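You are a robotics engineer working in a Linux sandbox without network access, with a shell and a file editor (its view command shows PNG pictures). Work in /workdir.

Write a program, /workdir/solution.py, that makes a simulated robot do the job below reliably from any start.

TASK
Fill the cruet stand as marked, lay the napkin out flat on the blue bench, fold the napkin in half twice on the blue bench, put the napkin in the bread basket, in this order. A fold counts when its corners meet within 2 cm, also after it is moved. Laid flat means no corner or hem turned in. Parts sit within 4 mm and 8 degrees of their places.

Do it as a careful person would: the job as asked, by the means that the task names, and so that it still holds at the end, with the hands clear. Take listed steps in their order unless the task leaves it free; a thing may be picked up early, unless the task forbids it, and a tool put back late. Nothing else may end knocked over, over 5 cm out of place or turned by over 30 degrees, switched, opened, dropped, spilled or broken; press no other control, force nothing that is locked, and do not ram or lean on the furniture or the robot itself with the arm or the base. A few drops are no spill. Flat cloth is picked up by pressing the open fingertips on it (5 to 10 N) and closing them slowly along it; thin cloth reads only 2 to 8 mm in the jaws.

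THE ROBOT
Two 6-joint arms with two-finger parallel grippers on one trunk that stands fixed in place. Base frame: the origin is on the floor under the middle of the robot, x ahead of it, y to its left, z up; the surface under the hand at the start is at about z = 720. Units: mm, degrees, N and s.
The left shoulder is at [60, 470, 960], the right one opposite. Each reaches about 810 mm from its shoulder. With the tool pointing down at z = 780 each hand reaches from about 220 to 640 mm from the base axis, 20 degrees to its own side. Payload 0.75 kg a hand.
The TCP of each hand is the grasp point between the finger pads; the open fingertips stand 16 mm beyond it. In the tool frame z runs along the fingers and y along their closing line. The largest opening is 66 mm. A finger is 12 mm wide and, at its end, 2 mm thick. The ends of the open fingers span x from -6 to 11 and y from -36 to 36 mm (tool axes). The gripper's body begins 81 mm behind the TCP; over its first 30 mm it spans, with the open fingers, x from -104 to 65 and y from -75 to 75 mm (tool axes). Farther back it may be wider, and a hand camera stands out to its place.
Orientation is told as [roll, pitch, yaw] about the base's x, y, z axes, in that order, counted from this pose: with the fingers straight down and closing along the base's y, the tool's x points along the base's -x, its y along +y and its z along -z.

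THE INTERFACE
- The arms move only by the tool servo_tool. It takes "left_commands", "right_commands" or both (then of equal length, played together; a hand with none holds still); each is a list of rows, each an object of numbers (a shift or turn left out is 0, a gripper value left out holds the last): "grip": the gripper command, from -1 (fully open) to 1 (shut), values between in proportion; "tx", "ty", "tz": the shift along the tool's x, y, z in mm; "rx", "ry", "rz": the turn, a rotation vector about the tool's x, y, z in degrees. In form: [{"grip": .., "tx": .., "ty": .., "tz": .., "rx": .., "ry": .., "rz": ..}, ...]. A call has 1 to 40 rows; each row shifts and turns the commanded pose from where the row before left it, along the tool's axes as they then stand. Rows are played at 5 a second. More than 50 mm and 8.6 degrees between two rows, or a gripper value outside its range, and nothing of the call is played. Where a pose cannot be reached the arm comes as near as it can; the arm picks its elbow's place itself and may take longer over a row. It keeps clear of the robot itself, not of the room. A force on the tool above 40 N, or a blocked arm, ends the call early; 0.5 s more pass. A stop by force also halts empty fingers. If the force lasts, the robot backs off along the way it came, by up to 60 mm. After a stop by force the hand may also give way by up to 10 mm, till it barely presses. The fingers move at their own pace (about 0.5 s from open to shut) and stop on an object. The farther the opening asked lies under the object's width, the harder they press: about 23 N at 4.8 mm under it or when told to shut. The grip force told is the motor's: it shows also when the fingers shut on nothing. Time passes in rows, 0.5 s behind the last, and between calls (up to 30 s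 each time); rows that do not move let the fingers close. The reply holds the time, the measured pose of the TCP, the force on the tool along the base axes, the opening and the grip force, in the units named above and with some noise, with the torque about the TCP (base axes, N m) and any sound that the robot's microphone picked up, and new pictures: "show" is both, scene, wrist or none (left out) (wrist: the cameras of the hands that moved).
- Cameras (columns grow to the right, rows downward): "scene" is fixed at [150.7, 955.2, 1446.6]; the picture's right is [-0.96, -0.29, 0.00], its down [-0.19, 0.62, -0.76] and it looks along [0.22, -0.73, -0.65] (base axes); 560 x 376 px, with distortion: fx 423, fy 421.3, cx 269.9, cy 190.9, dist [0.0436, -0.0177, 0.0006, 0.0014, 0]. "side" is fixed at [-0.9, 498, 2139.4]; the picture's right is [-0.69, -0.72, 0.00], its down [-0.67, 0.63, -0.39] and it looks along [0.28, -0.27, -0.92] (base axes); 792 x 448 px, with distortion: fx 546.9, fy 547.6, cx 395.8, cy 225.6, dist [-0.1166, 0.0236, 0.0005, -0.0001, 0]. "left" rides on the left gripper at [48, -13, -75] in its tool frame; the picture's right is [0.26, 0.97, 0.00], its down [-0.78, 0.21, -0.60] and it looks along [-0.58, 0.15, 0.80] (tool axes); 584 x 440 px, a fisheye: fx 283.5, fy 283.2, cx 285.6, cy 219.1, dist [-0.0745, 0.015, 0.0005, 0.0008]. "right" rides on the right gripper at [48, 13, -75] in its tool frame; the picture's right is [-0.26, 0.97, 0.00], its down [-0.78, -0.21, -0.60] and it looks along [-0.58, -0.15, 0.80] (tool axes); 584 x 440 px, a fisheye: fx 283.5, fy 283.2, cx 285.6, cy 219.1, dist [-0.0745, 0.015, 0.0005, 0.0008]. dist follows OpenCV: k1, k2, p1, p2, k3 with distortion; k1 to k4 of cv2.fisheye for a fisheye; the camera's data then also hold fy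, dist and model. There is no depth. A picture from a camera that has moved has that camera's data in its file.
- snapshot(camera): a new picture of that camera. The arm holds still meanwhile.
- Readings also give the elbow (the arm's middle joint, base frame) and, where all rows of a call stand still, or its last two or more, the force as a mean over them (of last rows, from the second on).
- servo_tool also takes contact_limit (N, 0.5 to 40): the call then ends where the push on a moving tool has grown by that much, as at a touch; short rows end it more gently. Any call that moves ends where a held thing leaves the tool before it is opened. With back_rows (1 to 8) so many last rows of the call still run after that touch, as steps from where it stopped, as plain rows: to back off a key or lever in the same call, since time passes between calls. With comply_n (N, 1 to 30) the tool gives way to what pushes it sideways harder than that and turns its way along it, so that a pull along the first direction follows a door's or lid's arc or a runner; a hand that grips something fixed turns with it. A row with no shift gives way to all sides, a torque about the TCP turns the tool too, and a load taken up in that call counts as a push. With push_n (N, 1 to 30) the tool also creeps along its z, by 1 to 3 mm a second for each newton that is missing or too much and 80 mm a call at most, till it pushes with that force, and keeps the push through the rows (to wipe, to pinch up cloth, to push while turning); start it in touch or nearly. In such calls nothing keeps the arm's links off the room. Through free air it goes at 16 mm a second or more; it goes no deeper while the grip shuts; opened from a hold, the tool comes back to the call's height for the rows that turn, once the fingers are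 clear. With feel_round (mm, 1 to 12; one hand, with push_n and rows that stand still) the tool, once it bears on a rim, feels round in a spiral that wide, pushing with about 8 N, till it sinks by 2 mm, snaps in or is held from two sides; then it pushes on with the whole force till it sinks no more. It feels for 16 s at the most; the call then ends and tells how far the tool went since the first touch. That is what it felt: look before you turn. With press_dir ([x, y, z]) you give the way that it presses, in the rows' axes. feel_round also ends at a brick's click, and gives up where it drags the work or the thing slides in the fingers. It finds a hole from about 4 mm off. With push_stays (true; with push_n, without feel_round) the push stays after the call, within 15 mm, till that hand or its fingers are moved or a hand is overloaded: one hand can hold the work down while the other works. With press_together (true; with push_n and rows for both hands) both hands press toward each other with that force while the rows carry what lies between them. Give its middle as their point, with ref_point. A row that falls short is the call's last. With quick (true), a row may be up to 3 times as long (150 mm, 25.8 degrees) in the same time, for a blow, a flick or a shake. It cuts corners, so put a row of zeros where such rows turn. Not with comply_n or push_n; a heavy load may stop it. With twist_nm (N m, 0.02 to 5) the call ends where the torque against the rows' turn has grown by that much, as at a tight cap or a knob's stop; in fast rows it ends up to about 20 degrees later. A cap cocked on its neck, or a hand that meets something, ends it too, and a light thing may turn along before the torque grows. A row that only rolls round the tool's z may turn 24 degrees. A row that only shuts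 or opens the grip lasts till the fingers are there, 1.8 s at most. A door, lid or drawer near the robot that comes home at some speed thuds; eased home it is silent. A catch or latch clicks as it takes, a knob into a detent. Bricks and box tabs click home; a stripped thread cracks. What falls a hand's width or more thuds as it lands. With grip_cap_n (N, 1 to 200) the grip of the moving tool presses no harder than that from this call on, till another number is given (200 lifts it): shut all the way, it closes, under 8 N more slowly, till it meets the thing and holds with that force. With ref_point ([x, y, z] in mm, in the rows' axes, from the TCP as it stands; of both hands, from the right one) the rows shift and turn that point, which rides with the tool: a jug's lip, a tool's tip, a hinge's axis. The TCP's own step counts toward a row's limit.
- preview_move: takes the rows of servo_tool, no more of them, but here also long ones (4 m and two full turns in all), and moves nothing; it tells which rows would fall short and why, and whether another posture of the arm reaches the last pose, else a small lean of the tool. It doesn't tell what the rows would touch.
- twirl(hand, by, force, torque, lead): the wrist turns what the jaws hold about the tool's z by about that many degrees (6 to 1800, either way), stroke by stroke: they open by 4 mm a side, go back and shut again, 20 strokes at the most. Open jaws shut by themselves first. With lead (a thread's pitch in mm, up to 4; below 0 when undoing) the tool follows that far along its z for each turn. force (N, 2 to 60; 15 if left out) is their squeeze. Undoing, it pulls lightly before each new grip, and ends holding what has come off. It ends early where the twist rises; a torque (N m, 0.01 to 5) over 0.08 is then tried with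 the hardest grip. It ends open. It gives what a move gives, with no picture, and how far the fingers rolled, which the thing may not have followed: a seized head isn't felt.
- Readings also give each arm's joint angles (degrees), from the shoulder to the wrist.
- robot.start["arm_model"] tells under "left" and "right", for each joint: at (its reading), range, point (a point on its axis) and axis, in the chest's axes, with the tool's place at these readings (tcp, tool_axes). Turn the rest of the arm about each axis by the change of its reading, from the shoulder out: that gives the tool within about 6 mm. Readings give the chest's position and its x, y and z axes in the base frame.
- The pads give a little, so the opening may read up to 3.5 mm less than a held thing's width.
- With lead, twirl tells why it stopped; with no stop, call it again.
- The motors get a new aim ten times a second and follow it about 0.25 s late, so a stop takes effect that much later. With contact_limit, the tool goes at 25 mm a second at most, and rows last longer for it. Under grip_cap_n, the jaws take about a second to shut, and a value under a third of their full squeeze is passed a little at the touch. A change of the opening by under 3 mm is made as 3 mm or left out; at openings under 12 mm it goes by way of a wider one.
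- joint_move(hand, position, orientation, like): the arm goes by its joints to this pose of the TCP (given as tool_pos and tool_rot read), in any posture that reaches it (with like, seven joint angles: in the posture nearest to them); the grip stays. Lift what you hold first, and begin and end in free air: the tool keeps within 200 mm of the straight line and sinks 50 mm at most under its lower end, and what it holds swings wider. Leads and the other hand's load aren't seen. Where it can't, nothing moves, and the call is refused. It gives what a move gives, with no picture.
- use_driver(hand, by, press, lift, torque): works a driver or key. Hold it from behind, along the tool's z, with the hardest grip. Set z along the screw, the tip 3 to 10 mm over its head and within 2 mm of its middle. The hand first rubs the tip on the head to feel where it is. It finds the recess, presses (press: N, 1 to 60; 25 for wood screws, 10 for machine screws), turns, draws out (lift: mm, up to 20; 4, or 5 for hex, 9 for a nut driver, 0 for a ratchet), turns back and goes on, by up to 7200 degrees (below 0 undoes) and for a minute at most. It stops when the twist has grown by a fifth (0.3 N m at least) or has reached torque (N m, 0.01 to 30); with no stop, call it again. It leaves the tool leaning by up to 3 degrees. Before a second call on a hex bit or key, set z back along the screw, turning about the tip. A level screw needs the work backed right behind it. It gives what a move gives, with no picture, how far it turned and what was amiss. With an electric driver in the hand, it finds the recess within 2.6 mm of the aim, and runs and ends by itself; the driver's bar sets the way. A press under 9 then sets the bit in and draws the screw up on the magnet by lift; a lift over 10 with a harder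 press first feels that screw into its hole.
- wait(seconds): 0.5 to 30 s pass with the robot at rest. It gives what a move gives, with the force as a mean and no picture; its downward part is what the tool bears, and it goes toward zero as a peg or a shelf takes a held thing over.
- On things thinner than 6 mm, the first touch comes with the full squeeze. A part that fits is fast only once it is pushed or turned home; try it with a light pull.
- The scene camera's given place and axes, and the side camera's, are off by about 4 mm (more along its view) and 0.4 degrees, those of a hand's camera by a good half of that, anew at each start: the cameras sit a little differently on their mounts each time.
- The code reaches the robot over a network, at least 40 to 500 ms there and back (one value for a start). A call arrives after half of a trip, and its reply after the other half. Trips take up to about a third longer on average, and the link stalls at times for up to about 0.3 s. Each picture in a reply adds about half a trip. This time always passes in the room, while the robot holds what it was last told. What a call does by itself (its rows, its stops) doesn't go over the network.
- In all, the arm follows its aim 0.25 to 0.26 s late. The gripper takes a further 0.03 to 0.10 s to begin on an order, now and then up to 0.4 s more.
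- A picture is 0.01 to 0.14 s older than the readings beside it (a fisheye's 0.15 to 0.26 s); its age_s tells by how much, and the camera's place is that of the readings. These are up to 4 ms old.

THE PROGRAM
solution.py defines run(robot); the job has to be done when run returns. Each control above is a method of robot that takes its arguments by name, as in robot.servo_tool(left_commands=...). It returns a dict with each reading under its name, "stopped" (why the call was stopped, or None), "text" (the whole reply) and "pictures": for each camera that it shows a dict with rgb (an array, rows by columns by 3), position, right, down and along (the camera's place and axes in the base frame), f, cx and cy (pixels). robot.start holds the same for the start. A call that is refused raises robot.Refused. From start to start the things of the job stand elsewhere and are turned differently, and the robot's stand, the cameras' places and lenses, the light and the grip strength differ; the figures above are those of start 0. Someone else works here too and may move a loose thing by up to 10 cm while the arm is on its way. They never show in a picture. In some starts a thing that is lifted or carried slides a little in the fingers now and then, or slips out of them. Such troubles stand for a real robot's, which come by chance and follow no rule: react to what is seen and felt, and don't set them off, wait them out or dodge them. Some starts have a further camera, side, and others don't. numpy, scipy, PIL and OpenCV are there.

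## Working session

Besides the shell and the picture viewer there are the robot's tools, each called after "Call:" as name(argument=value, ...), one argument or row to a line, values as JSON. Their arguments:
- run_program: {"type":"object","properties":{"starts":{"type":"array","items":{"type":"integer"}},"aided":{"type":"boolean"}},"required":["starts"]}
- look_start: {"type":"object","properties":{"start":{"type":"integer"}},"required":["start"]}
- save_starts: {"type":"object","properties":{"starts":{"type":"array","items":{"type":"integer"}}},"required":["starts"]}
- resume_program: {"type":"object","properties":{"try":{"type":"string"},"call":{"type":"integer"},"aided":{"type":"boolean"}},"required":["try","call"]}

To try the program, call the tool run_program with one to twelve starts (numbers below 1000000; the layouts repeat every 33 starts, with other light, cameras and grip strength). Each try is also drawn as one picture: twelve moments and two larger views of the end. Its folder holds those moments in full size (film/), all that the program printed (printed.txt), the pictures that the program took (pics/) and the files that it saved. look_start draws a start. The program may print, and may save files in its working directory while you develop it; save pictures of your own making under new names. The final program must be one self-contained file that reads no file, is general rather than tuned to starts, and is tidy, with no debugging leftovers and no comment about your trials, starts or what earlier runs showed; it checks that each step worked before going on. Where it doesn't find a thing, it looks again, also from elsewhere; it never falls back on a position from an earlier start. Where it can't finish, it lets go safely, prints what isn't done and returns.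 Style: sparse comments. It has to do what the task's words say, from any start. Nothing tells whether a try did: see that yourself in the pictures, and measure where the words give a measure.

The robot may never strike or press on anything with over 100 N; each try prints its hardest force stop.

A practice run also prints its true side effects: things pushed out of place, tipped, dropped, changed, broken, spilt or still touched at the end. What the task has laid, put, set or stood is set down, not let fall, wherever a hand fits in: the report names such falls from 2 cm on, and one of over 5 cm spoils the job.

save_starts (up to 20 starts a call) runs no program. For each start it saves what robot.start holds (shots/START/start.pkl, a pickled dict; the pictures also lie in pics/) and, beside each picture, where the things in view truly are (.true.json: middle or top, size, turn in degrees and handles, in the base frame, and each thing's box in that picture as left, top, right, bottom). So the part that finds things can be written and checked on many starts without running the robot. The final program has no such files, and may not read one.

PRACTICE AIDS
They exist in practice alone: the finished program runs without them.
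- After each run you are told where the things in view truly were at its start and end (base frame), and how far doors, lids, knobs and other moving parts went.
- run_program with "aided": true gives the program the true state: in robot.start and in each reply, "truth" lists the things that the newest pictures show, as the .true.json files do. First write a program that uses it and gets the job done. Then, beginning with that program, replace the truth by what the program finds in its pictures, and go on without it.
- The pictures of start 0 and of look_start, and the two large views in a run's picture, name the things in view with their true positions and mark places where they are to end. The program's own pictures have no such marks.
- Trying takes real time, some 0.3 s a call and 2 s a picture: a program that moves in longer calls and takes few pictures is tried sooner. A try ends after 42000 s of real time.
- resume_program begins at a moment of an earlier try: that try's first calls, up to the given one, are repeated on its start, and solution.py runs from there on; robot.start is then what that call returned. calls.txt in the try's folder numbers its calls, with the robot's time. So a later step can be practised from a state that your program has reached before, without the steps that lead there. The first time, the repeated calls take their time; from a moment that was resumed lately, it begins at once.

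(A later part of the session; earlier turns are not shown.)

```bash
cd /workdir/dev; cut -c1-170 ../runs/155_start75/out.txt | tail -n +30 | head -260
```

```text
off [ 0.6 -0.4  5.4]
down [-0.4 -0.4 -0.1 -0.1 -0.  -0.3]
down [-0.   0.8  0.3 -0.1 -0.1  0.3]
plan toothpick pot 9.0 [448.5 311.6 769.    0.  -20.    7.8]
check toothpick pot [-1.1 -1.   0. ]
hover [0.9 1.  0. ] 0.9545454545454546
width 32.5 [ 0.7 -0.1 -0.4 -0.1  0.  -0.3]
held 1.06861435924964
place 13.7 [284.9 340.4 776.7   0.  -20.   10. ]
slide 0.5 0.89
aim 116 0.97
   well [-0.3  0.6  0.9]
aim 104 0.98
   well [-0.1  0.9  0.8]
off [-0.7 -0.3  5.1]
down [-0.2  0.5  1.7 -0.1 -0.2  0.1]
down [ 1.1 -0.1  2.3 -0.2 -0.5 -0.1]
plan salt shaker 9.0 [351.7 179.  775.    0.  -20.  -54.9]
check salt shaker [0.4 1.  0. ]
hover [0.1 0.  0. ] 0.8409090909090909
width 33.0 [-0.7 -2.  -0.1 -0.  -0.5  0.1]
held 0.5384117467752196
place 14.6 [300.5 393.5 782.9   0.  -20.  -57.6]
slide 0.0 0.77
aim 84 0.79
   well [-0.6  1.6  2.9]
aim 73 0.72
   well [-0.2  2.3  3.4]
off [-0.4 -0.3  5. ]
down [ 2.6 -1.3  4.6  0.1 -0.7  0.3]
aim 71 0.62
   well [0.  2.7 3.4]
off [ 0.9 -2.   5.1]
aim 67 0.73
   well [-0.1  3.2  4. ]
off [-0.2 -0.   4.8]
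down [ 2.7 -1.6  4.8  0.5 -0.6 -0. ]
aim 69 0.59
   well [0.1 3.  4. ]
off [-1.4  1.7  4.6]
aim 73 0.62
   well [0.  2.5 3.4]
off [0.3 0.7 5. ]
down [ 1.6 -1.8  3.6  0.3 -0.4 -0.1]
set down at -6
plan salt shaker 9.0 [520.  440.  775.    0.  -30.  -33.7]
check salt shaker [-6.3  0.2  0. ]
hover [0.7 0.2 0. ] 0.9545454545454546
width 32.9 [ 0.1 -0.7  1.6 -0.3 -0.2  0.7]
held 0.8745061241854235
place 14.1 [299.8 394.9 784.6   0.  -30.  -57.4]
slide 0.0 0.8
aim 103 0.94
   well [0.4 0.7 0.5]
aim 100 0.92
   well [0.3 0.6 0.7]
off [0.8 0.5 4.9]
aim 99 0.92
   well [0.3 0.7 0.9]
off [ 0.8 -0.1  5.7]
down [-0.6  0.5  0.5 -0.1 -0.1  0.3]
down [-0.9 -0.4  0.4 -0.1  0.4 -0.1]
plan pepper shaker 9.0 [469.2 201.6 775.    0.  -20.  -33.3]
check pepper shaker [0.2 5.4 0. ]
hover [-1. -4.  0.] 0.6363636363636364
width 32.9 [-1.4 -0.8 -0.1 -0.1 -0.1 -0.1]
held 0.844872040409844
place 9.0 [269.  286.  782.9   0.  -20.   28.9]
slide 0.5 0.78
aim 79 0.92
   well [-0.6  0.2  2. ]
aim 67 0.94
   well [-0.5  0.2  0.9]
off [-1.6  2.7  5.5]
aim 78 0.57
off [-0.5  0.1  5.2]
down [-0.5 -0.9  0.6 -0.   0.2 -0.3]
down [-0.1 -0.5  0.5 -0.   0.2 -0.3]
inspect oil flask 0.05
inspect vinegar flask 0.2
inspect toothpick pot 0.0
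inspect salt shaker 0.28
inspect pepper shaker 0.1
draw 3.1 [ 0.  19.3]
draw 11.4 [ 70.  -64.3]
 431 pic0 look
   seen 0.239 [169. 207. 105. 187.]  [ 9. 26. 13.  6.] [23. 12.] [24, 63, 14, 13] 
trail [302. 106.] 0.16 left 0 45.0
pinch [(1.6, array([344. ,  55.9, 722.2]))]
 477 pic1 look
   seen 0.383 [299. 158. 347. 117.]  [ 7. 13. 19. 20.] [15. 12.] [13, 20, 32, 62] 
spread [([586.0, 243.0], 0.11), ([330.0, 54.0], 0.51)] -1  45.0
pinch [(2.1, array([549.1, 196.2, 724.7])), (0.0, array([386.5,  46.8, 726.3]))]
lost None [2.1, 0.0]
 507 pic2 look
   seen 0.276 [168. 183. 136. 234.]  [1. 8. 1. 7.] [7. 6.] [20, 15, 9, 18] 
trail [387. -70.] 0.47 right 0 66
pinch [(3.1, array([397.9,  11.4, 725.1]))]
 552 pic3 look
   seen 0.358 [146. 278. 126. 305.]  [15. 22. 28. 14.] [19. 15.] [27, 19, 37, 29] 
spread [([517.0, 2.0], 0.38), ([601.0, -270.0], 0.62)] 1  45.0
OFF right 557.4 [ 577.  -240.1  799.     0.     0.    39.1] [ 4.8  4.8  6.5  0.2 -0.6  0.3] 16 left joints allow a turn about the tool's z of: [180.0, -160.0] / right joi
pinch [(2.1, array([481.1, -39.1, 724.2])), (2.9, array([ 562.1, -223.6,  722.4]))]
span 241.0 [2.1, 2.8]
 601 pic4 look
   seen 0.513 [147. 272. 246. 324.]  [ 5. 10. 15. 22.] [15.  7.] [12, 10, 55, 69] 
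spread [([548.0, 184.0], 0.28), ([425.0, -78.0], 0.7)] -1  45.0
pinch [(1.9, array([551.9, 124.4, 723.2])), (1.5, array([472.3, -56.9, 720.4]))]
span 236.0 [1.9, 1.5]
 653 pic5 look
   seen 0.761 [324. 310. 315. 223.]  [ 9. 18.  1. 47.] [27. 15.] [12, 27, 24, 71] 
unfurl [540. -91.] 27 right -12 0
unfurl [254. 158.] 71 left 0 0
 697 pic6 look
   seen 0.762 [319. 306. 319. 227.]  [11. 17.  1. 46.] [26. 18.] [14, 30, 23, 86] 
spread [([255.0, -130.0], 0.47), ([547.0, -97.0], 0.58)] -1  45.0
pinch [(1.9, array([287.8, -79.5, 721.7])), (2.0, array([496.7, -63.3, 720.8]))]
span 233.0 [1.9, 2.0]
 748 pic7 look
   seen 0.950 [316. 339. 324. 316.] 0.8 [11. 10. 38.  8.] [28.  9.] [17, 16, 106, 14] 
spread [([228.0, -151.0], 0.43), ([550.0, -181.0], 0.76)] -1  45.0
pinch [(2.0, array([ 284.1, -142.8,  726.4])), (1.6, array([ 507.2, -137.3,  723.2]))]
span 250.0 [2.1, 1.6]
 797 pic8 look
   seen 0.936 [326. 311. 322. 324.] 1.2 [13. 35. 16.  9.] [24.  9.] [9, 54, 17, 21] 
unfurl [ 535. -135.] 54 right 0 0
 820 pic9 look
   seen 0.936 [326. 313. 324. 322.] 1.4 [10. 39. 16.  9.] [28.  9.] [13, 67, 16, 21] 
spread [([562.0, 170.0], 0.68), ([509.0, -154.0], 0.34)] 1  45.0
pinch [(2.1, array([518.6, 129.9, 722.4])), (1.8, array([ 482.9, -104.5,  720.4]))]
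span 260.0 [2.1, 1.8]
 867 pic10 look
   seen 0.957 [317. 335. 312. 331.] 1.1 [ 7. 18. 26. 10.] [17.  7.] [14, 12, 34, 17] 
unfurl [618. 154.] 34 left -18 0
 888 pic11 look
   seen 0.968 [325. 332. 310. 336.] 1.3 [ 7. 17. 15.  8.] [15.  7.] [14, 14, 16, 16] 
smooth -1.0 35 2
lags [array([ 1.2, -1.4]), array([-0.1,  0.1])]
lags [array([ 1.2, -1.4]), array([-0.1,  0.1])]
 905 pic12 look
   seen 0.997 [330. 337. 326. 329.] 1.3 [ 7. 21. 12.  6.] [16.  8.] [14, 31, 12, 16] 
unfurl [ 628. -162.] 31 right -30 0
 928 pic13 look
   seen 0.994 [330. 339. 327. 325.] 1.2 [ 8. 25. 12.  6.] [19. 10.] [16, 25, 14, 15] 
smooth 1.0 12 6
lags [array([0.9, 0.7]), array([ 0.5, -0. ])]
lags [array([0.9, 0.7]), array([ 0.5, -0. ])]
 945 pic14 look
   seen 1.003 [332. 335. 324. 335.] 1.0 [ 6. 22. 12.  6.] [16.  7.] [13, 33, 12, 15] 
spread [([304.0, 122.0], 0.7), ([337.0, -206.0], 0.74)] 1 FLIP 45.0
pinch [(1.9, array([354.5,  85.7, 724.2])), (1.6, array([ 375.9, -159.3,  722. ]))]
span 270.0 [1.9, 1.6]
 990 pic15 look
   seen 0.775 [254. 327. 268. 326.]  [17. 11.  5. 12.] [13. 11.] [22, 18, 16, 12] 
spread [([278.0, 195.0], 0.7), ([287.0, -129.0], 0.41)] -1  45.0
pinch [(1.6, array([316.5, 149.6, 722.4])), (1.6, array([327. , -84.5, 721.3]))]
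span 261.0 [1.6, 1.6]
1039 pic16 look
   seen 1.002 [322. 341. 332. 326.] -0.2 [0. 5. 5. 5.] [7. 5.] [16, 16, 19, 13] 
pic17 near
curl [232.9 158. ] 7.7
OFF left 1054.4 [486.2  56.2 841.    0.   -3.5 -36.2] [-1.2 -0.8 12.1  0.   0.3  0.3] 14 left joints allow a turn about the tool's z of: [180.0, -170.0]
pic18 near
curl [549.  136.1] 4.4
pic19 near
curl [ 542.2 -185.8] 4.3
pic20 near
curl [ 216.1 -179.1] 1.3
midline [ 1.5 -0.7] [1.7 1.7]
fold (array([425.,  75.]), 0, array([0., 1.]), 60) [(-92, 0), (88, 0)]
off 0 [0.7 2.3] off 0 [1.6 5.6] off 0 [-1.6 -2. ] off 0 [-3.4 -0.6] pinch [1.8, 1.6]
off 16.0 [-0.7  0.1] off 16.0 [-1.5  1. ] overhangs [0.6 0.5]
[1.6, 1.6]
1139 pic21 fold1
   seen 0.505 [337. 166. 341. 159.]  [ 6. 11.  2.  2.] [8. 4.] [13, 26, 11, 12] [167. 160.]
pic22 near
layers [253.3 -74.3] (np.float32(0.8668224), array([1.9, 1.9]))
pic23 near
layers [591.3 -70. ] (np.float32(0.80487025), array([2.4, 9. ]))
JUDGE [[0.0, 0.0], [1.9, 1.9], [2.4, 9.0], [0.5, 0.0]] 9.3
corner [2.5 2. ]
mouth [16.6 -6.  10.8] 45.62905005776956 12.597113895358932
[0.1, -1.2, -0.0] [0.3, -1.1, 0.9] [2.3, 0.5, 0.9] [-0.5, -1.8, 0.4] [1.3, 0.5, 2.1] [1.4, -0.7, 0.4] [0.1, -0.5, 0.4] [1.3, 1.3, 2.7] [1.0, -0.5, 2.0] clamp 1.9 [35.9 23
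corner [ 4.  19.5]
under 0.0
corner [-3.  6.]
[-1.0, -0.2, 1.8] [-0.9, 0.2, 3.0] [1.1, 0.4, 3.6] [1.1, 0.2, 2.9] [1.3, 0.5, 2.2] [0.4, 0.9, 1.8] [0.2, 1.1, 2.8] clamp 1.8 [24.  15.2  4.7]
lag 14 0.3837326486008106
lag 7 2.8180762197889457
lag 0 7.859552716035589
under 0.0
left 15.211597591918954
corner [4.5 2.5]
corner [7.  5.5]
tips [array([ 2.1,  3.7, -0.1]), array([3.5, 2.9, 0.7])]
1257 pic24 fold2
   seen 0.252 [167. 171. 163. 162.]  [8. 4. 1. 3.] [6. 8.] [23, 14, 19, 13] 
sides [167.3 170.8 162.7 162.1] 0.2515289256198347
pic25 near
layers [580.8 -70.4] (np.float32(0.55926496), array([14.4,  9.2]))
covered [584.3 -74.7] [580.8 -70.4]
JUDGE [[14.4, 9.2], [16.3, 11.1], [0.0, 0.0], [2.4, 9.0]] 19.7
mishap the napkin's corners do not meet
1276 pic26 look
   seen 0.250 [167. 170. 162. 163.]  [8. 4. 1. 2.] [5. 6.] [23, 12, 16, 12] 
trail undo 0 
pinch [(2.1, array([545.4, -37.9, 726.5]))]
1321 pic27 look
   seen 0.378 [271. 186. 278. 146.]  [17.  9. 11. 13.] [15. 14.] [12, 22, 9, 19] 
spread [([393.0, 30.0], 0.59), ([589.0, -131.0], 0.21)] 1  45.0
OFF right 1327.6 [ 554.6 -149.   798.9    0.    -6.   -30.2] [ 3.8  8.   7.3  0.8 -0.1 -0.1] 12 left joints allow a turn about the tool's z of: [250.0, -100.0] / right jo
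pinch [(1.6, array([406. , -17.1, 728.5])), (6.6, array([ 541.2, -167.3,  726.4]))]
span 193.0 [1.6, 6.4]
OFF right 1367.2 [ 613.3 -115.9  809.9   -0.1   29.5 -105.7] [ 5.9 -5.6  4.   0.8 -0.  -0. ] 8 left joints allow a turn about the tool's z of: [150.0, -190.0] / right joi
1374 pic28 look
   seen 0.456 [173. 333. 151. 300.]  [12.  4. 18. 11.] [15.  4.] [15, 24, 28, 21] 
spread [([495.0, 137.0], 0.66), ([511.0, -183.0], 0.44)] -1  45.0
pinch [(2.3, array([523.5, 108. , 721.9])), (2.0, array([ 540.4, -131.6,  720.9]))]
OFF left 1398.8 [538.8  96.3 799.   -3.   -0.2  47.5] [-5.8  5.9  0.6  0.1  0.   0. ] 5 left joints allow a turn about the tool's z of: [250.0, -90.0] / right joints allo
span 271.0 [2.2, 2.0]
1432 pic29 look
   seen 0.459 [164. 344. 143. 314.]  [13.  3.  4.  6.] [11. 10.] [7, 19, 14, 13] 
trail [403. 141.] 0.54 left -90 45.0
pinch [(2.0, array([359. , 102.4, 721.5]))]
1476 pic30 look
   seen 0.347 [ 80. 319. 159. 324.]  [22. 17. 15. 20.] [17. 18.] [18, 28, 36, 35] 
spread [([598.0, 265.0], 0.31), ([500.0, -29.0], 0.4)] 1  45.0
pinch [(2.8, array([573. , 212.5, 724. ])), (2.4, array([462.1,  14.2, 724.8]))]
span 241.0 [2.8, 2.4]
1524 pic31 look
   seen 0.389 [202. 246. 123. 317.]  [10.  3. 13. 13.] [15. 24.] [12, 14, 25, 16] 
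spread [([651.0, 118.0], 0.18), ([534.0, -196.0], 0.47)] 1  45.0
pinch [(2.0, array([594.2, 105.8, 725.5])), (1.9, array([ 555.9, -145.1,  720.3]))]
span 334.0 [2.0, 1.8]
1573 pic32 look
   seen 0.405 [143. 193. 231. 395.]  [ 8. 14. 26.  6.] [20. 25.] [15, 25, 30, 62] 
trail [ 566. -163.] -0.2 right -90 45.0
pinch [(1.8, array([ 582.3, -119.9,  727. ]))]
OFF right 1598.8 [ 583.9 -105.2  796.6    3.   -31.5  -26.7] [-17.2  -8.4 -42.7  -4.5   3.3   2.2] 7 right joints allow a turn about the tool's z of: [90.0, -250.0]
1625 pic33 look
   seen 0.334 [218. 408. 115. 191.]  [20.  7.  5. 10.] [18. 26.] [39, 54, 23, 40] 
spread [([291.0, -6.0], 0.08), ([530.0, -257.0], 0.45)] -1  45.0
pinch [(3.1, array([351.9,   7.4, 721.6])), (2.2, array([ 554.9, -201.4,  721.4]))]
span 335.0 [3.0, 2.2]
OFF right 1653.6 [ 641.2 -172.1 1035.7  -37.1    6.3  134.9] [-0.5 -0.4 -8.4  1.  -0.6  0.3] 22 left joints allow a turn about the tool's z of: [50.0, -290.0] / right joi
1676 pic34 look
   seen 0.484 [313. 451. 275.  48.]  [21.  1. 15. 23.] [15. 28.] [29, 33, 22, 16] 
spread [([459.0, 2.0], 0.55), ([218.0, -163.0], 0.22)] 1  45.0
pinch [(1.9, array([398.8,   5.9, 722. ])), (1.9, array([ 274.6, -147.2,  722.1]))]
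span 273.0 [1.9, 1.9]
1731 pic35 look
   seen 0.969 [336. 324. 302. 341.] -2.5 [ 7.  4. 13.  6.] [9. 6.] [23, 11, 17, 17] 
smooth -1.0 35 6
lags [array([-1.,  2.]), array([ 0.4, -1. ])]
lags [array([0.4, 1.2]), array([ 0.4, -0.9])]
1748 pic36 look
   seen 1.000 [332. 332. 324. 333.] -2.2 [7. 2. 6. 3.] [5. 3.] [20, 12, 19, 17] 
smooth 1.0 24 1
lags [array([ 2.4, -0.1]), array([ 1.7, -0.9])]
lags [array([-0.2, -0.2]), array([-1.3,  0.8])]
```

```bash
cd /workdir/runs; for s in 73 74 75; do ls 155_start$s/pics | grep -c png; done; ls 155_start73 | head -80; cut -c1-170 155_start73/out.txt | tail -n +250; cut -c1-170 155_start75/out.txt | tail -n +290; grep -A1 look 155_start74/out.txt | cut -c1-150
```

```text
152
161
182
calls.txt
ck_1003.1_look.3.pkl
ck_1029.8_look.4.pkl
ck_1081.6_look.5.pkl
ck_1138.8_look.6.pkl
ck_1175.2_look.7.pkl
ck_1240.2_look.8.pkl
ck_1279.7_look.9.pkl
ck_1338.7_look.10.pkl
ck_1389.7_look.11.pkl
ck_1439.0_look.12.pkl
ck_1492.8_look.13.pkl
ck_1519.6_look.14.pkl
ck_1569.0_look.15.pkl
ck_1615.3_look.16.pkl
ck_1672.6_look.17.pkl
ck_1699.2_look.18.pkl
ck_1732.6_look.19.pkl
ck_1787.7_look.20.pkl
ck_1848.0_look.21.pkl
ck_1903.4_look.22.pkl
ck_1962.8_look.23.pkl
ck_2010.4_look.24.pkl
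ck_845.9_look.0.pkl
ck_894.6_look.1.pkl
ck_948.3_look.2.pkl
film
film.png
look00.pkl
look01.pkl
look02.pkl
look03.pkl
look04.pkl
look05.pkl
look06.pkl
look07.pkl
look08.pkl
look09.pkl
look10.pkl
look11.pkl
look12.pkl
look13.pkl
look14.pkl
look15.pkl
look16.pkl
look17.pkl
look18.pkl
look19.pkl
look20.pkl
look21.pkl
look22.pkl
look23.pkl
look24.pkl
out.txt
pics
printed.txt
solution.py
top00.png
top01.png
top02.png
top03.png
top04.png
top05.png
top06.png
top07.png
top08.png
top09.png
top10.png
top11.png
top12.png
top13.png
top14.png
top15.png
top16.png
top17.png
top18.png
top19.png
top20.png
top21.png
top22.png
span 276.0 [2.6, 2.0]
1670 pic17 look
   seen 0.982 [320. 332. 331. 328.] -2.0 [ 6.  3. 13. 12.] [10.  5.] [16, 9, 33, 20] 
unfurl [566. 136.] 34 left -6 0
1696 pic18 look
   seen 0.980 [321. 332. 330. 327.] -2.2 [ 6.  2. 14. 12.] [10.  5.] [17, 8, 43, 21] 
spread [([238.0, -165.0], 0.62), ([566.0, -184.0], 0.75)] 1 FLIP 45.0
pinch [(7.2, array([ 281.6, -135.1,  722.4])), (0.0, array([ 527.8, -139.2,  724.2]))]
OFF right 1716.1 [ 525.1 -139.5  799.     0.     0.    42.5] [ 5.   3.4 10.  -0.2 -1.2 -0. ] 15 left joints allow a turn about the tool's z of: [140.0, -200.0] / right jo
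lost None [7.2, 0.0]
1730 pic19 look
   seen 0.535 [162. 242. 413. 253.]  [28. 22. 34. 24.] [32. 25.] [35, 25, 29, 12] 
trail [ 474. -150.] 0.57 right 90 66
pinch [(2.0, array([501.2, -69.3, 727.4]))]
1785 pic20 look
   seen 0.317 [146. 254. 116. 374.]  [15. 22. 19. 19.] [22. 29.] [128, 35, 44, 32] 
spread [([437.0, 64.0], 0.26), ([619.0, -185.0], -0.1)] 1  45.0
pinch [(2.3, array([448.6,  14.7, 721.6])), (2.6, array([ 569.6, -227.9,  724.4]))]
span 338.0 [2.0, 2.3]
1845 pic21 look
   seen 0.469 [266.  56. 295. 465.]  [ 5. 15. 15.  6.] [ 7. 22.] [50, 18, 16, 14] 
spread [([619.0, 218.0], 0.16), ([429.0, -25.0], 0.35)] -1  45.0
pinch [(2.0, array([599.7, 164.2, 722.6])), (2.9, array([478.7,  -8.7, 724.5]))]
span 247.0 [2.0, 2.9]
1900 pic22 look
   seen 0.484 [181. 153. 295. 451.]  [4. 5. 3. 3.] [ 6. 15.] [13, 11, 12, 247] 
spread [([256.0, 178.0], -0.02), ([234.0, -149.0], 0.53)] -1  45.0
pinch [(2.3, array([276.3, 121.6, 723.8])), (2.9, array([ 279.1, -104.8,  726. ]))]
span 262.0 [2.3, 2.9]
1960 pic23 look
   seen 0.468 [288.  53. 275. 465.]  [0. 4. 8. 1.] [ 7. 15.] [14, 12, 19, 19] 
trail [ 535. -209.] -0.23 right 90 45.0
pinch [(1.7, array([ 484.1, -177.8,  719.6]))]
2007 pic24 look
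   seen 0.332 [153. 223. 167. 456.]  [15. 15. 17. 17.] [16. 21.] [217, 16, 13, 34] 
draw 11.3 [-34.4  13.3]
draw 3.2 [ -4.9 -67.3]
Stopped: dev time. Not done: spreading and folding the napkin and putting it in the basket; putting the stand and the basket back.
1765 pic37 look
   seen 0.986 [333. 326. 318. 336.] -2.8 [5. 1. 8. 4.] [5. 8.] [14, 12, 18, 14] 
smooth -1.0 35 5
lags [array([ 1.2, -0.1]), array([0. , 0.7])]
lags [array([ 1.2, -0.1]), array([0. , 0.7])]
1781 pic38 look
   seen 0.999 [333. 333. 324. 331.] -2.4 [7. 1. 6. 3.] [4. 3.] [20, 12, 18, 14] 
spread [([266.0, 146.0], 0.86), ([303.0, -181.0], 0.78)] -1  45.0
pinch [(1.6, array([312.9, 108.3, 722.3])), (2.0, array([ 343.4, -134.9,  722. ]))]
span 266.0 [1.6, 2.1]
1834 pic39 look
   seen 0.999 [331. 337. 322. 330.] -2.3 [9. 1. 5. 2.] [8. 5.] [17, 12, 19, 19] 
smooth 1.0 35 3
lags [array([0.4, 0.5]), array([ 1. , -2.2])]
lags [array([-0.8,  0.4]), array([ 0.7, -2. ])]
1852 pic40 look
   seen 0.995 [330. 328. 323. 337.] -2.1 [9. 1. 6. 2.] [7. 5.] [19, 12, 19, 19] 
smooth -1.0 35 4
lags [array([ 0.2, -0.4]), array([-0.9,  1.6])]
lags [array([ 0.2, -0.4]), array([-0.9,  1.6])]
1868 pic41 look
   seen 1.010 [334. 336. 326. 333.] -2.0 [7. 2. 5. 2.] [6. 4.] [17, 12, 19, 20] 
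pic42 near
curl [ 245.3 -151.3] 10.3
uncurl [ 246. -160.] right -12 28
width 0.7 [ 255.9 -149.9  724.3]
STOP right 1893.2 stopped in row 4 (right hand): the held thing left the tool; the commanded pose is now the [ 0.4  0.7 -0.4] [-82.7 -87.3  35.5]
1915 pic43 look
   seen 1.008 [334. 335. 326. 333.] -2.1 [8. 2. 5. 3.] [9. 4.] [16, 11, 19, 17] 
smooth 1.0 35 2
lags [array([1.1, 4.1]), array([ 1.8, -0.8])]
lags [array([0.7, 3.3]), array([ 1.2, -0.5])]
1935 pic44 look
   seen 1.002 [331. 330. 324. 338.] -1.8 [11.  1.  6.  1.] [8. 5.] [26, 12, 19, 20] 
pic45 near
curl [ 286.3 -145.3] 12.1
spread [([272.0, 174.0], 0.83), ([278.0, -152.0], 0.66)] -1  45.0
pinch [(1.6, array([312.8, 132.2, 723.5])), (1.9, array([ 324.1, -111.6,  722.3]))]
span 266.0 [1.6, 1.9]
1995 pic46 look
   seen 0.930 [310. 339. 298. 330.] -1.7 [21.  2.  7.  4.] [15.  9.] [41, 13, 20, 14] 
unfurl [ 272. -165.] 42 right 0 0
2025 pic47 look
   seen 0.927 [309. 339. 296. 331.] -1.7 [20.  2.  6.  5.] [14.  8.] [42, 10, 19, 14] 
draw 11.4 [-71.4  62.3]
draw 3.0 [-31.5 -15.4]
Stopped: dev time. Not done: spreading and folding the napkin and putting it in the basket; putting the stand and the basket back.
 541 pic0 look
   seen 0.192 [144. 208.  91. 164.]  [ 8.  9.  8. 17.] [13. 10.] [24, 22, 11, 17] 
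--
 589 pic1 look
   seen 0.433 [300. 186. 386. 118.]  [ 9. 18. 20. 17.] [15. 17.] [12, 46, 38, 42] 
--
 644 pic2 look
   seen 0.781 [321. 354. 198. 329.]  [10.  7.  0. 12.] [10.  5.] [21, 19, 13, 10] 
--
 691 pic3 look
   seen 0.967 [311. 330. 328. 329.] -0.7 [7. 3. 1. 5.] [5. 5.] [12, 12, 13, 17] 
--
 711 pic4 look
   seen 0.971 [314. 328. 328. 332.] -0.8 [7. 5. 2. 6.] [6. 5.] [12, 12, 16, 17] 
--
 728 pic5 look
   seen 1.006 [335. 333. 329. 327.] -0.7 [6. 3. 2. 5.] [5. 4.] [10, 12, 14, 15] 
--
 777 pic7 look
   seen 1.002 [335. 333. 327. 327.] -0.6 [7. 1. 2. 5.] [5. 5.] [17, 12, 14, 17] 
```

```bash
cd /workdir/dev; cat parts/70_cloth.py
```

```text
# ---------------------------------------------------------------- handling the napkin

BITE = 45.0
INSET = 15.5
HANG = 285.0
HEM = 15.0
BACK, DRAG = 16.0, 24.0
FLIP_SPIN = 45.0
RIDGE, RIDGE_FORCE = 38.0, 10
CURL = 9.0  # a tip that stands up more than this gets tucked in by the first fold
HINGE = 15.0  # how far inside its corner a curled tip stands
DRIFT = 4.0  # how far the fingertips creep toward the robot as they are pressed down


class Hold:
    """A pinch at a point; its fingers close along a heading, which leads into the cloth."""

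    def __init__(self, arm, point, inward, yaw, pitch, width=BITE):
        self.arm, self.point, self.inward = arm, np.asarray(point, float), inward
        self.yaw, self.pitch, self.width = yaw, pitch, width
        self.spin, self.last_pitch = 0, pitch
        self.shut = self.point + width / 2 * toward(inward)

    def pose(self, xy, height=0, spin=0, pitch=None):
        yaw = self.yaw + spin
        axes = tool_axes([0, self.pitch if pitch is None else pitch, yaw])
        return tipped(at_height(xy, TOUCH_Z + height), axes, yaw)

    def carried(self, xy, height, spin=0, pitch=None):
        return leaned(self.arm, self.pose(xy, height, spin, pitch))


class Hands:
    def __init__(self, rig, survey):
        self.rig, self.survey, self.room = rig, survey, survey.room
        self.width, self.chance = BITE, np.random.default_rng(0)

    def look(self, target):
        arms = self.rig.arms
        self.rig.travel({arm: [within_reach(arm, raised(arm.goal, max(0, 930 - arm.goal[2])), 3),
                               self.survey.overview(arm, target)] for arm in arms}, 220, {arm: -1 for arm in arms})
        return [self.rig.look(arm) for arm in arms]

    def see(self, tag="look"):
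        for target in ([430.0, 0], [400.0, -150], [400.0, 150]):
            napkin = Napkin(self.look(np.array(target)), self.room)
            if napkin.area > 0.08 * SIDE ** 2:
                self.debug(tag, napkin)
                return napkin
        raise Unfinished("the napkin was not found")

    def stereo_poses(self, arm, point):
        radial = heading(point - arm.shoulder[:2])
        aside = np.r_[85 * toward(radial + 90), 0, 0, 0, 0]
        for distance, slant in itertools.product(range(200, 400, 25), (5, 15, -5, 25, 35)):
            pose = viewpoint(arm, at_height(point, BENCH_Z), radial, slant, distance)
            if all(in_reach(arm, pose + way * aside, 6) and self.room.clearance(arm, pose + way * aside, 66) > 20
                   for way in (-1, 0, 1)):
                return pose - aside, pose + aside
        raise Mishap("the napkin could not be seen from near")

    def see_near(self, arm, point, z=BENCH_Z + 3):
        first, second = self.stereo_poses(arm, point)
        view = self.survey.see(arm, first)
        self.rig.travel({arm: [second]}, 220)
        near = Napkin([view, self.rig.look(arm)], self.room, z)
        self.debug("near", None, (near.views, point))
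        if not near.area:
            raise Mishap("the napkin's corner was not found")
        return near

    def inspect(self, napkin, index, signs, z=BENCH_Z + 4):
        """Looks from near at a corner of the folded napkin; returns it, and how far the top layer stands back."""
        corner, after, _, before = np.roll(napkin.upright, -index, 0)
        axes = unit(np.array([after, before]) - corner)
        self.debug("args", None, (corner, axes, signs, z))
        return self.see_near(self.rig.right, corner + 14 * axes.sum(0), z).layers(corner, axes, signs)

    def curl_of(self, napkin, index):
        tip, inward, _ = napkin.tips[index]
        arm = self.rig.left if tip[1] > napkin.middle[1] else self.rig.right
        self.survey.park(self.rig.other(arm))
        curl = self.see_near(arm, tip + 20 * inward).curl(tip, inward)
        print("curl", tip, round(curl, 1))
        return curl

    def level_pitches(self, arm, xy, yaw, width):
        """The tilts at which both fingertips can be set on a point, the least first."""
        for pitch in sorted(range(-48, 49, 6), key=abs):
            pose = tipped(at_height(xy, TOUCH_Z), tool_axes([0, pitch, yaw]), yaw)
            if in_reach(arm, pose, 4) and self.room.clearance(arm, pose, width) > 5:
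                yield pitch

    def laying_pitch(self, hold, xy, width):
        return next(self.level_pitches(hold.arm, xy, hold.yaw + hold.spin, width), None)

    def holds(self, arm, point, inward, width=BITE, leeway=(0,), tilts=1):
        """Possible pinches at a point, with their costs, the cheapest first."""
        radial, found = heading(point - arm.shoulder[:2]), []
        for off, flip in itertools.product(leeway, (0, 180)):
            yaw = radial + wrap(inward + off - 90 + flip - radial)
            for pitch in itertools.islice(self.level_pitches(arm, point, yaw, width), tilts):
                cost = abs(off) + 0.7 * abs(pitch) + 0.1 * abs(yaw - radial)
                found.append((cost, Hold(arm, point, inward + off, yaw, pitch, width)))
        return sorted(found, key=lambda entry: entry[0])

    def pairs(self, options):
        """Pinches for both hands that leave each other room."""
        for pair in sorted(itertools.product(*options), key=lambda pair: pair[0][0] + pair[1][0]):
            holds = [hold for _, hold in pair]
            if between_hands(self.rig.arms, [hold.pose(hold.point) for hold in holds], holds[0].width) > 30:
                yield holds

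    def touch_down(self, poses, force=7):
        """Lowers the fingertips till both bear on what is under them; returns the goals that keep them so."""
        pushes = {arm: arm.give(-(force[arm] if isinstance(force, dict) else force) * UP) for arm in poses}
        goals = {arm: pose + pushes[arm] for arm, pose in poses.items()}
        for _ in range(6):
            self.rig.move({arm: [goal] for arm, goal in goals.items()}, 40, pressing=True)
            done = True
            for arm, pose in poses.items():
                now = arm.pose()
                held, roll = now[2] - goals[arm][2], pose[3] - now[3]
                if held < -0.6 * pushes[arm][2]:
                    goals[arm][2], done = now[2] + pushes[arm][2], False
                if abs(roll) > 0.2:
                    goals[arm][3], done = goals[arm][3] + roll, False
            if done:
                break
        return goals

    def work_jaws(self, goals, inward, width, draw=0):
        """Shuts or opens the jaws on the bench; the finger that lies toward inward stands still, or draws back."""
        travel = max(abs(width - arm.width) for arm in goals)
        done = np.r_[np.linspace(0, 1, int(travel / 4.5) + 2)[1:], 1, 1]
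        paths, grips = {}, {}
        for arm, goal in goals.items():
            closing = tool_axes(goal[3:])[:, 1]
            shift = closing * (closing[:2] @ inward[arm]) * ((arm.width - width) / 2 - draw)
            paths[arm] = goal + done[:, None] * np.r_[shift, 0, 0, 0]
            grips[arm] = arm.grip + done * (grip_for(width) - arm.grip)
        self.rig.play(paths, grips, pressing=True)

    def unload(self, arms):
        self.rig.play({arm: [raised(arm.pose(), rise) for rise in (-2, 1, 1, 1, 3)] for arm in arms}, pressing=True)

    def lift_off(self, arms):
        self.unload(arms)
        self.rig.travel({arm: [within_reach(arm, raised(arm.pose(), 70), 3)] for arm in arms})

    def approach(self, poses, width):
        rig = self.rig
        rig.travel({arm: [within_reach(arm, raised(pose, 180) + [0, 40 * arm.side, 0, 0, 0, 0], 4), raised(pose, 60)]
                    for arm, pose in poses.items()}, 220, {arm: grip_for(width) for arm in poses})
        rig.travel({arm: [raised(pose, 12)] for arm, pose in poses.items()}, 90)

    def bite(self, poses, inward, width, force=7):
        """Presses the open fingertips on the cloth and gathers it between them."""
        self.rig.settle(list(poses), 1.5, 3)
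        goals = self.touch_down(poses, force)
        self.work_jaws(goals, inward, width)
        self.unload(poses)

    def pinch(self, poses, inward, width, force=7):
        self.approach(poses, width)
        self.debug("hover")
        self.bite(poses, inward, 0, force)
        print("pinch", [(arm.width, tip_of(arm.pose()).round(1)) for arm in poses])

    def fits(self, holds, route, width=4):
        arms = [hold.arm for hold in holds]
        return all(all(in_reach(arm, pose, 3) and self.room.clearance(arm, pose, width) > 4
                       for arm, pose in zip(arms, poses))
                   and (len(arms) == 1 or between_hands(arms, poses, width) > 22) for poses in route)

    def carry(self, holds, route, speed=150, **options):
        stopped = self.rig.move({hold.arm: poses for hold, poses in zip(holds, zip(*route))}, speed, **options)
        if stopped or min(hold.arm.width for hold in holds) < 0.6:
            print("lost", stopped, [hold.arm.width for hold in holds])
            raise Mishap("the napkin could not be carried")

    def put_down(self):
        """Lowers whatever cloth is still held to the bench and lets go."""
        rig = self.rig
        holding = [arm for arm in rig.arms if arm.grip > 0 and arm.width > 0.6]
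        for arm in rig.arms:
            if arm not in holding:
                rig.unwind(arm, self.survey.parking(arm))
                self.survey.go(arm, self.survey.parking(arm), 66)
        routes = {}
        for arm in holding:
            tip = tip_of(arm.pose())
            xy = tip[:2] if len(holding) == 2 else np.array([400, 110 * arm.side])
            routes[arm] = [leaning(arm, at_height(np.maximum(xy, (290, -999)), z), arm.goal[5])
                           for z in (tip[2], TOUCH_Z + 25)]
        if routes:
            rig.move(routes, 120)
            rig.set_grip({arm: grip_for(40) for arm in holding})
            rig.travel({arm: [within_reach(arm, raised(arm.pose(), 70), 3)] for arm in holding})

    def bar(self, holds, middle, span, height, across=90, share=1):
        """Poses for both hands with their fingertips on a level line, by that share turned for laying."""
        return [hold.carried(np.asarray(middle) + hold.arm.side * span / 2 * toward(across), height, share * hold.spin,
                             hold.pitch + share * (hold.last_pitch - hold.pitch)) for hold in holds]

    def lay_route(self, holds, span, way, flip):
        """From hanging to lying; it drags the hem a little where it first touches."""
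        bar = lambda x, height: self.bar(holds, [x, 0], span, height)
        lasts = range(int(min(590, self.room.ledge[0] - 75)), 500, -15) if way > 0 else range(285, 340, 10)
        for last in lasts:
            pitches = [self.laying_pitch(hold, [last, hold.arm.side * span / 2], 25) for hold in holds]
            if None in pitches:
                continue
            for hold, pitch in zip(holds, pitches):
                hold.last_pitch = pitch
            for first in range(215, 260, 15) if way > 0 else range(int(min(660, self.room.ledge[0] - 25)), 540, -15):
                route = [bar(first, HANG + 15), bar(first + way * 70, HANG - 28),
                         bar(last - way * (DRAG + 10 * flip), 30)]
                if self.fits(holds, route):
                    return route
        return None

    def land(self, holds, poses, way=0):
        """Sets the pinched tips down moving backward, so that they trail outward, and unrolls the pinch."""
        rig = self.rig
        inward = {hold.arm: toward(hold.inward + hold.spin) for hold in holds}
        back = lambda hold, pose, by, height: hold.pose(tip_of(pose)[:2] + by * inward[hold.arm], height, hold.spin,
                                                        hold.last_pitch)
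        rig.settle(list(inward), 3, 2)
        self.carry(holds, [[back(hold, pose, by, height) for hold, pose in zip(holds, poses)]
                           for by, height in ((2, 18), (BACK, 3))], 40, pressing=True)
        goals = self.touch_down({hold.arm: back(hold, pose, BACK, 0) for hold, pose in zip(holds, poses)}, 4)
        self.debug("landed")
        self.work_jaws(goals, inward, min(holds[0].width + 4, 66), BACK)
        if way:
            rig.move({arm: [arm.goal + [way * (DRAG + 3), 0, 0, 0, 0, 0]] for arm in inward}, 50, pressing=True)
        self.lift_off(inward)

    def take(self, holds):
        floor = lambda point: (BASKET_FLOOR - BENCH_Z) * self.room.in_basket(point)
        self.pinch({hold.arm: hold.pose(hold.point, floor(hold.point)) for hold in holds},
                   {hold.arm: toward(hold.inward) for hold in holds}, holds[0].width)

    def corner_holds(self, arm, corner, count=6):
        point = corner.tip + (INSET + self.width / 2) * toward(corner.inward)
        return self.holds(arm, point, corner.inward, self.width, (0, 15, -15, 30, -30, 45, -45))[:count]

    def plan_spread(self, corners, body, flip):
        arms = self.rig.arms
        way = 1 if wrap(heading(body - corners[1].tip) - heading(corners[0].tip - corners[1].tip)) > 0 else -1
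        for holds in itertools.islice(self.pairs(list(map(self.corner_holds, arms, corners))), 8):
            for hold, corner in zip(holds, corners):
                hold.spin = wrap(90 + 90 * way + hold.arm.side * way * (FLIP_SPIN if flip else 45) - corner.inward)
            if not self.lay_route(holds, 250, -way if flip else way, flip):
                continue
            line, middle = holds[0].shut - holds[1].shut, (holds[0].shut + holds[1].shut) / 2
            route = [self.bar(holds, middle + f * ([420, 0] - middle), norm(line) - 6 * f, 60 + 280 * f,
                              heading(line) + f * wrap(90 - heading(line)), f) for f in np.linspace(0, 1, 5)]
            if self.fits(holds, route):
                return holds, route, -way if flip else way, flip
        return None

    def stretch(self, holds, span):
        arms = self.rig.arms
        for want in np.arange(span + 6, 345, 12):
            self.carry(holds, [self.bar(holds, [420, 0], want, 340)], 60, pressing=True)
            span = norm(tip_of(arms[0].pose()) - tip_of(arms[1].pose()))
            if want - span > 5:
                break
        print("span", span.round(), [arm.width for arm in arms])
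        return span - 2

    def spread(self, holds, route, way, flip):
        """Lifts the napkin by two tips, draws it taut between them and lays it out."""
        self.take(holds)
        self.carry(holds, route[:1], 90)
        self.carry(holds, route[1:])
        span = self.stretch(holds, norm(holds[0].shut - holds[1].shut))
        lay = self.lay_route(holds, span, way, flip)
        if lay is None:
            raise Mishap("the napkin could not be carried")
        self.carry(holds, [[raised(pose, 30) for pose in lay[0]], lay[0]])
        self.rig.settle(self.rig.arms, 4, 2)
        self.debug("start")
        self.carry(holds, lay[1:], 120)
        self.debug("laid")
        self.land(holds, lay[-1], 0 if flip else way)

    def plan_trail(self, corner, twist):
< truncated lines 292-378 >
...)
        return {arm: goals[arm] - pose for arm, pose in poses.items()}

    def stroke(self, tracks, force=4):
        """Draws the cloth along the bench under shut fingertips, through each hand's points."""
        rig = self.rig
        options = {arm: self.touches(arm, points) for arm, points in tracks.items()}
        if not all(options.values()):
            return False
        routes = {arm: found[0][1] for arm, found in options.items()}
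        offsets = self.bear_down({arm: route[0] for arm, route in routes.items()}, force)
        starts = {arm: tip_of(arm.pose()) - tip_of(route[0]) for arm, route in routes.items()}
        rig.move({arm: route[1:] + offsets[arm] for arm, route in routes.items()}, 50, pressing=True)
        for _ in range(2):
            lags = {arm: (tip_of(route[-1]) + starts[arm] - tip_of(arm.pose()))[:2] for arm, route in routes.items()}
            print("lags", list(lags.values()))
            if max(map(norm, lags.values())) > 2:
                rig.move({arm: [arm.goal + np.r_[np.clip(lags[arm], -5, 5), 0, 0, 0, 0]] for arm in routes},
                         50, pressing=True)
        self.lift_off(routes)
        return True

    def free(self, middle, across, length, depth, margin=3):
        """Whether a rectangle of bench is clear; its length runs along across."""
        local = box_surface((-length / 2, length / 2), (-depth / 2, depth / 2), (0, 0), 20)
        points = local @ about_z(across).T + at_height(middle, BENCH_Z + 10)
        return self.room.gap(points).min() > margin and points[:, 0].min() > self.room.front

    def fold_route(self, holds, end, across, ahead, drag):
        """Lifts a ridge till both halves hang, and lays them down behind it."""
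        line, middle = holds[0].point - holds[1].point, (holds[0].point + holds[1].point) / 2
        span, hang = norm(line), SIDE / 2 - holds[0].width / 2
        start = end - (hang + drag) * ahead
        if not self.free((start + end) / 2 + 10 * ahead, across, span + 2 * HEM, hang + drag + 20):
            return None
        for hold in holds:
            hold.spin = across - heading(line)
        bar = lambda at, height, share=1: self.bar(holds, at, span, height, across - (1 - share) * holds[0].spin, share)
        route = [bar(middle, 50, 0), bar(middle, hang + 45, 0)]
        route += [bar(middle + f * (start - middle), hang + 45, f) for f in (0.25, 0.5, 0.75, 1)]
        route += [bar(start, hang + 18), bar(start + (drag + 20) * ahead, hang - 25)]
        route += [bar(end - 10 * ahead, 20), bar(end, 8), bar(end + 25 * ahead, 9), bar(end + 25 * ahead, 70)]
        return route if self.fits(holds, route[::-1][:2], 22) and self.fits(holds, route[::-1][2:]) else None

    def plan_fold(self, points, width, places):
        line = heading(points[0] - points[1])
        options = [self.holds(arm, point, line + 90, width, tilts=9) for arm, point in zip(self.rig.arms, points)]
        pairs, kinds = [], set()
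        for holds in self.pairs(options):
            kind = tuple(round(hold.yaw) for hold in holds)
            if kind not in kinds:
                kinds.add(kind)
                pairs.append(holds)
        for place, holds in itertools.product(places, pairs):
            route = self.fold_route(holds, *place)
            if route:
                print("fold", place, [(round(h.yaw), h.pitch) for h in holds])
                return holds, route
        return None

    def off_midline(self, arm, sign, gather=0):
        """How far beyond the napkin's midline the checks on both sides show the fingertips' middle to be."""
        view = self.rig.look(arm)
        position, axes = view.tool
        way, shifts = heading(axes[:, 1] * axes[0, 1]), []
        for side in (1, -1):
            along, row = np.meshgrid(side * np.arange(14, 73), np.arange(20))
            local = np.stack([along, arm.side * (10 - 2 * row), 0 * row], -1)
            pixels = view.project(at_height(position + TIP * axes[:, 2] + local @ about_z(way).T, BENCH_Z + 1))
            rgb = sample(smooth(view, 0.5), pixels)
            red, warm, _ = hues(rgb)
            seen = (warm > 0) & (rgb[..., 0] > 60) & (sample(blind(view), pixels, 1) == 0)
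            phase = 2 * np.pi * (along[seen] + side * gather) / CHECK
            wave = np.linalg.lstsq(np.c_[np.sin(phase), np.cos(phase), np.eye(20)[row[seen]]], red[seen], rcond=None)[0]
            shifts.append(heading(sign * wave) / 360 * CHECK)
        print("off", gather, np.round(shifts, 1), end=" ")
        return np.mean(shifts)

    def take_ridge(self, holds, sign):
        """Pinches up the midline; returns by how much the far half comes out longer at each hand."""
        poses = {hold.arm: hold.pose(hold.point) for hold in holds}
        both_ways = dict.fromkeys(poses, np.zeros(2))
        self.approach(poses, holds[0].width)
        for tries in (2, 1, 0):
            self.rig.settle(list(poses), 1.5, 3)
            goals = self.touch_down(poses, RIDGE_FORCE)
            offsets = {arm: self.off_midline(arm, sign) for arm in poses}
            if not tries or max(map(abs, offsets.values())) < 2:
                break
            poses = {arm: pose - np.r_[offsets[arm], 0, 0, 0, 0, 0] for arm, pose in poses.items()}
            self.unload(poses)
            self.rig.travel({arm: [raised(pose, 12)] for arm, pose in poses.items()}, 60)
        self.work_jaws(goals, both_ways, 0)
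        self.unload(poses)
        print("pinch", [arm.width for arm in poses])
        overhangs = np.array([-2 * self.off_midline(arm, sign, RIDGE / 2 - 3) for arm in poses])
        print("overhangs", overhangs)
        if np.abs(overhangs).max() > 8 or not all(0.6 < arm.width < 6 for arm in poses):
            self.work_jaws(self.touch_down(poses, 4), both_ways, RIDGE)
            self.lift_off(poses)
            raise Mishap("the napkin's midline was not caught")
        return overhangs

    def fold(self, holds, route):
        rig, arms = self.rig, self.rig.arms
        self.debug('pinched')
        self.carry(holds, route[:2], 80)
        print([arm.width for arm in arms])
        self.carry(holds, route[2:7], 120)
        rig.settle(arms, 3, 2)
        self.debug("start")
        self.carry(holds, route[7:10], 90)
        self.debug("laid")
        rig.settle(arms, 2, 2)
        rig.set_grip({arm: grip_for(22) for arm in arms}, 2)
        rig.travel(dict(zip(arms, zip(*route[10:]))), 80)

    def first_places(self):
        places = [(abs(side) + 2 * abs(x - 425) + 5 * abs(tilt) - 2 * drag, x, side, tilt, drag)
                  for x in range(405, 456, 5) for side in range(-45, 76, 15) for tilt in (0, -4, 5, 15)
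                  for drag in (60, 40, 25)]
        for _, x, side, tilt, drag in sorted(places):
            yield np.array([x, side]) + 60 * toward(90 + tilt), tilt, toward(90 + tilt), drag

    def smooth_out(self, napkin, way):
        """Draws the far hem outward or the near one inward, and its corners apart."""
        far_left, near_left, near_right, far_right = napkin.upright
        ends = np.array([far_left, far_right] if way > 0 else [near_left, near_right])
        along = unit(ends[0] - ends[1])
        out = way * toward(heading(along) - 90)
        starts = ends - 34 * out - 36 * np.array([along, -along])
        travel = min(35, self.room.ledge[0] - 12 - ends[:, 0].max() if way > 0 else starts[:, 0].min() - 266)
        if travel < 12:
            return False
        apart = np.clip(SIDE + 6 - norm(ends[0] - ends[1]), 0, 30) / 2
        print("smooth", way, round(travel), round(apart))
        return self.stroke({arm: [start, start + travel * out + arm.side * apart * along]
                            for arm, start in zip(self.rig.arms, starts)})

    def unfurl(self, tip, inward, blunt):
        """Pins the cloth behind a turned-in tip with one finger and wipes the tip outward with the other."""
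        start = tip + (blunt / 2 + 12) * inward
        options = [entry for arm in self.rig.arms
                   for entry in self.holds(arm, start - 30 * inward, heading(inward), 66, (0, 15, -15), 3)]
        for _, hold in sorted(options, key=lambda entry: entry[0]):
            arm, way = hold.arm, toward(hold.inward)
            axes = turn(3 * np.cross(UP, np.r_[way, 0])) @ tool_axes(hold.pose(start)[3:])
            pose = tipped(at_height(hold.point + 30 * way, TOUCH_Z), axes, hold.yaw)
            if in_reach(arm, pose, 3):
                print("unfurl", tip.round(), round(blunt), arm.name, hold.pitch, round(hold.inward - heading(inward)))
                self.survey.park(self.rig.other(arm))
                self.approach({arm: pose}, 0)
                self.rig.settle([arm], 1.5, 3)
                self.work_jaws(self.touch_down({arm: pose}, 4), {arm: way}, 66)
                self.lift_off([arm])
                return True
        return False

    def uncurl(self, corner, inward):
        """Takes a tip that stands up by its faces and bends it the other way, against the cloth behind it."""
        point = corner + HINGE * inward
        options = [entry for arm in self.rig.arms for entry in self.holds(arm, point, heading(inward), 40, tilts=3)]
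        for lean, (_, hold) in itertools.product((28, 14, 0), sorted(options, key=lambda entry: entry[0])):
            arm, at = hold.arm, lambda *steps: [hold.pose(point + by * inward, height) for by, height in steps]
            axes = turn(lean * np.cross(np.r_[inward, 0], UP)) @ tool_axes([0, hold.pitch, hold.yaw])
            route = at((20, 40), (90, 70), (150, 45))
            route.append(tipped(at_height(point + 150 * inward, TOUCH_Z + 4), axes, hold.yaw))
            if self.fits([hold], np.array(route)[:, None]):
                print("uncurl", corner.round(), arm.name, hold.pitch, lean)
                self.survey.park(self.rig.other(arm))
                self.approach({arm: hold.pose(point, 14)}, hold.width)
                self.rig.travel({arm: at((0, 1.5))}, 60)
                self.rig.settle([arm], 1, 3)
                self.rig.set_grip({arm: 1}, 5)
                print("width", arm.width, tip_of(arm.pose()))
                self.debug("pinched")
                if arm.width > 0.3:
                    self.rig.move({arm: route}, 80, pressing=True)
                    self.rig.wait(8)
                    self.debug("start")
                    self.rig.travel({arm: route[-2::-1] + at((4, 24))}, 80)
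                    self.debug("laid")
                self.rig.set_grip({arm: grip_for(hold.width)}, 3)
                self.lift_off([arm])
                return True
        return False

    def undo(self, tip):
        """Lifts the folded napkin by the top layer of a corner, so that it falls open; returns where it let go."""
        self.width = 38
        corners = sorted(self.see().corners, key=lambda corner: norm(corner.tip - tip))
        plan = corners and self.plan_trail(corners[0], 0)
        if not plan:
            return ()
        print("trail undo 0 ")
        self.trail(*plan)
        return [tip_of(plan[0][0].arm.goal)[:2]]

    def halve(self, napkin):
        """Folds the napkin to a strip with its far half on top; returns how far that overhangs at each end."""
        for arm in self.rig.arms:
            self.survey.park(arm)
        plan = self.plan_fold(napkin.midline([HEM, HEM + 7], 14) + [DRIFT, 0], RIDGE, self.first_places())
        if plan is None:
            raise Mishap("the napkin could not be carried")
        overhangs = self.take_ridge(plan[0], napkin.weave()[0])
        self.fold(*plan)
        return overhangs


def is_new(point, points):
    return all(norm(point - other) > 60 for other in points)


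class Flattener:
    """Works on the napkin till it lies flat; last holds the points where it is not to be taken next."""

    def __init__(self, hands, last):
        self.hands, self.last = hands, last
        self.way, self.most_curl, self.misses, self.areas = 1, CURL + 3, 0, []
        self.strokes, self.wiped, self.passed, self.bent = 0, [], [], []

    def flatten(self):
        for _ in range(80):
            napkin = self.hands.see()
            try:
                if self.mend_curl(napkin):
                    continue
                if napkin.is_flat():
                    return napkin
                if not (self.wipe(napkin) or self.smooth(napkin)):
                    self.lay_anew(napkin)
            except Mishap:
                self.hands.put_down()
                self.misses, self.areas = self.misses + 1, self.areas[:-1]
        raise Unfinished("the napkin could not be laid flat")

    def mend_curl(self, napkin):
        """Looks from near at the tips of a nearly flat napkin; tells whether one was curled and had to be worked on."""
        gaps, flat = napkin.tip_gaps, napkin.is_flat()
        lefts = napkin.frame[:, 1] > napkin.middle[1]
        for index in np.lexsort((-gaps, lefts != lefts[np.argmax(gaps)])) if napkin.is_flat(6) else ():
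            corner, inward = napkin.frame[index], napkin.tips[index][1]
            if gaps[index] > 13 or flat and is_new(corner, self.passed):
                curl = self.hands.curl_of(napkin, index)
                if curl > CURL and is_new(corner, self.bent):
                    self.bent.append(corner)
                    if self.hands.uncurl(corner, inward):
                        return True
                if curl > self.most_curl:
                    self.most_curl += 1.5
                    self.last = [other for other in napkin.frame if abs(other[0] - corner[0]) > SIDE / 2]
                    self.lay_anew(napkin)
                    return True
                self.passed.append(corner)
        return False

    def wipe(self, napkin):
        fresh = [tuck for tuck in napkin.tucks(26, 85) if is_new(tuck[0], self.wiped)]
        self.wiped += [point for point, _, _ in fresh]
        return any([self.hands.unfurl(*tuck) for tuck in fresh])

    def smooth(self, napkin):
        if self.strokes > 2 or not napkin.is_open():
            return False
        first = -self.way if self.strokes else np.sign(self.last[0][0] - napkin.middle[0]) if self.last else 1
        self.strokes += 1
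        for self.way in (first, -first):
            if self.hands.smooth_out(napkin, self.way):
                return True
        return False

    def lay_anew(self, napkin):
        hands, areas = self.hands, self.areas
        under = [point for point, _, _ in napkin.tucks(BLUNT, 62) if napkin.area > 0.93 * SIDE ** 2]
        areas.append(napkin.area / SIDE ** 2)
        stuck = len(areas) > 2 and areas[-1] < min(0.7, areas[-3] + 0.1)
        hands.width = (BITE, 66, 56)[self.misses % 3]
        self.strokes, self.wiped, self.passed, self.bent = 0, [], [], []
        self.last = hands.open_out(napkin, under or self.last, bool(under), stuck * hands.chance.choice((90, -90)),
                                   0.3 * stuck + 0.3 * (self.misses // 2))
        self.misses, self.areas = 0, [] if stuck else areas
```

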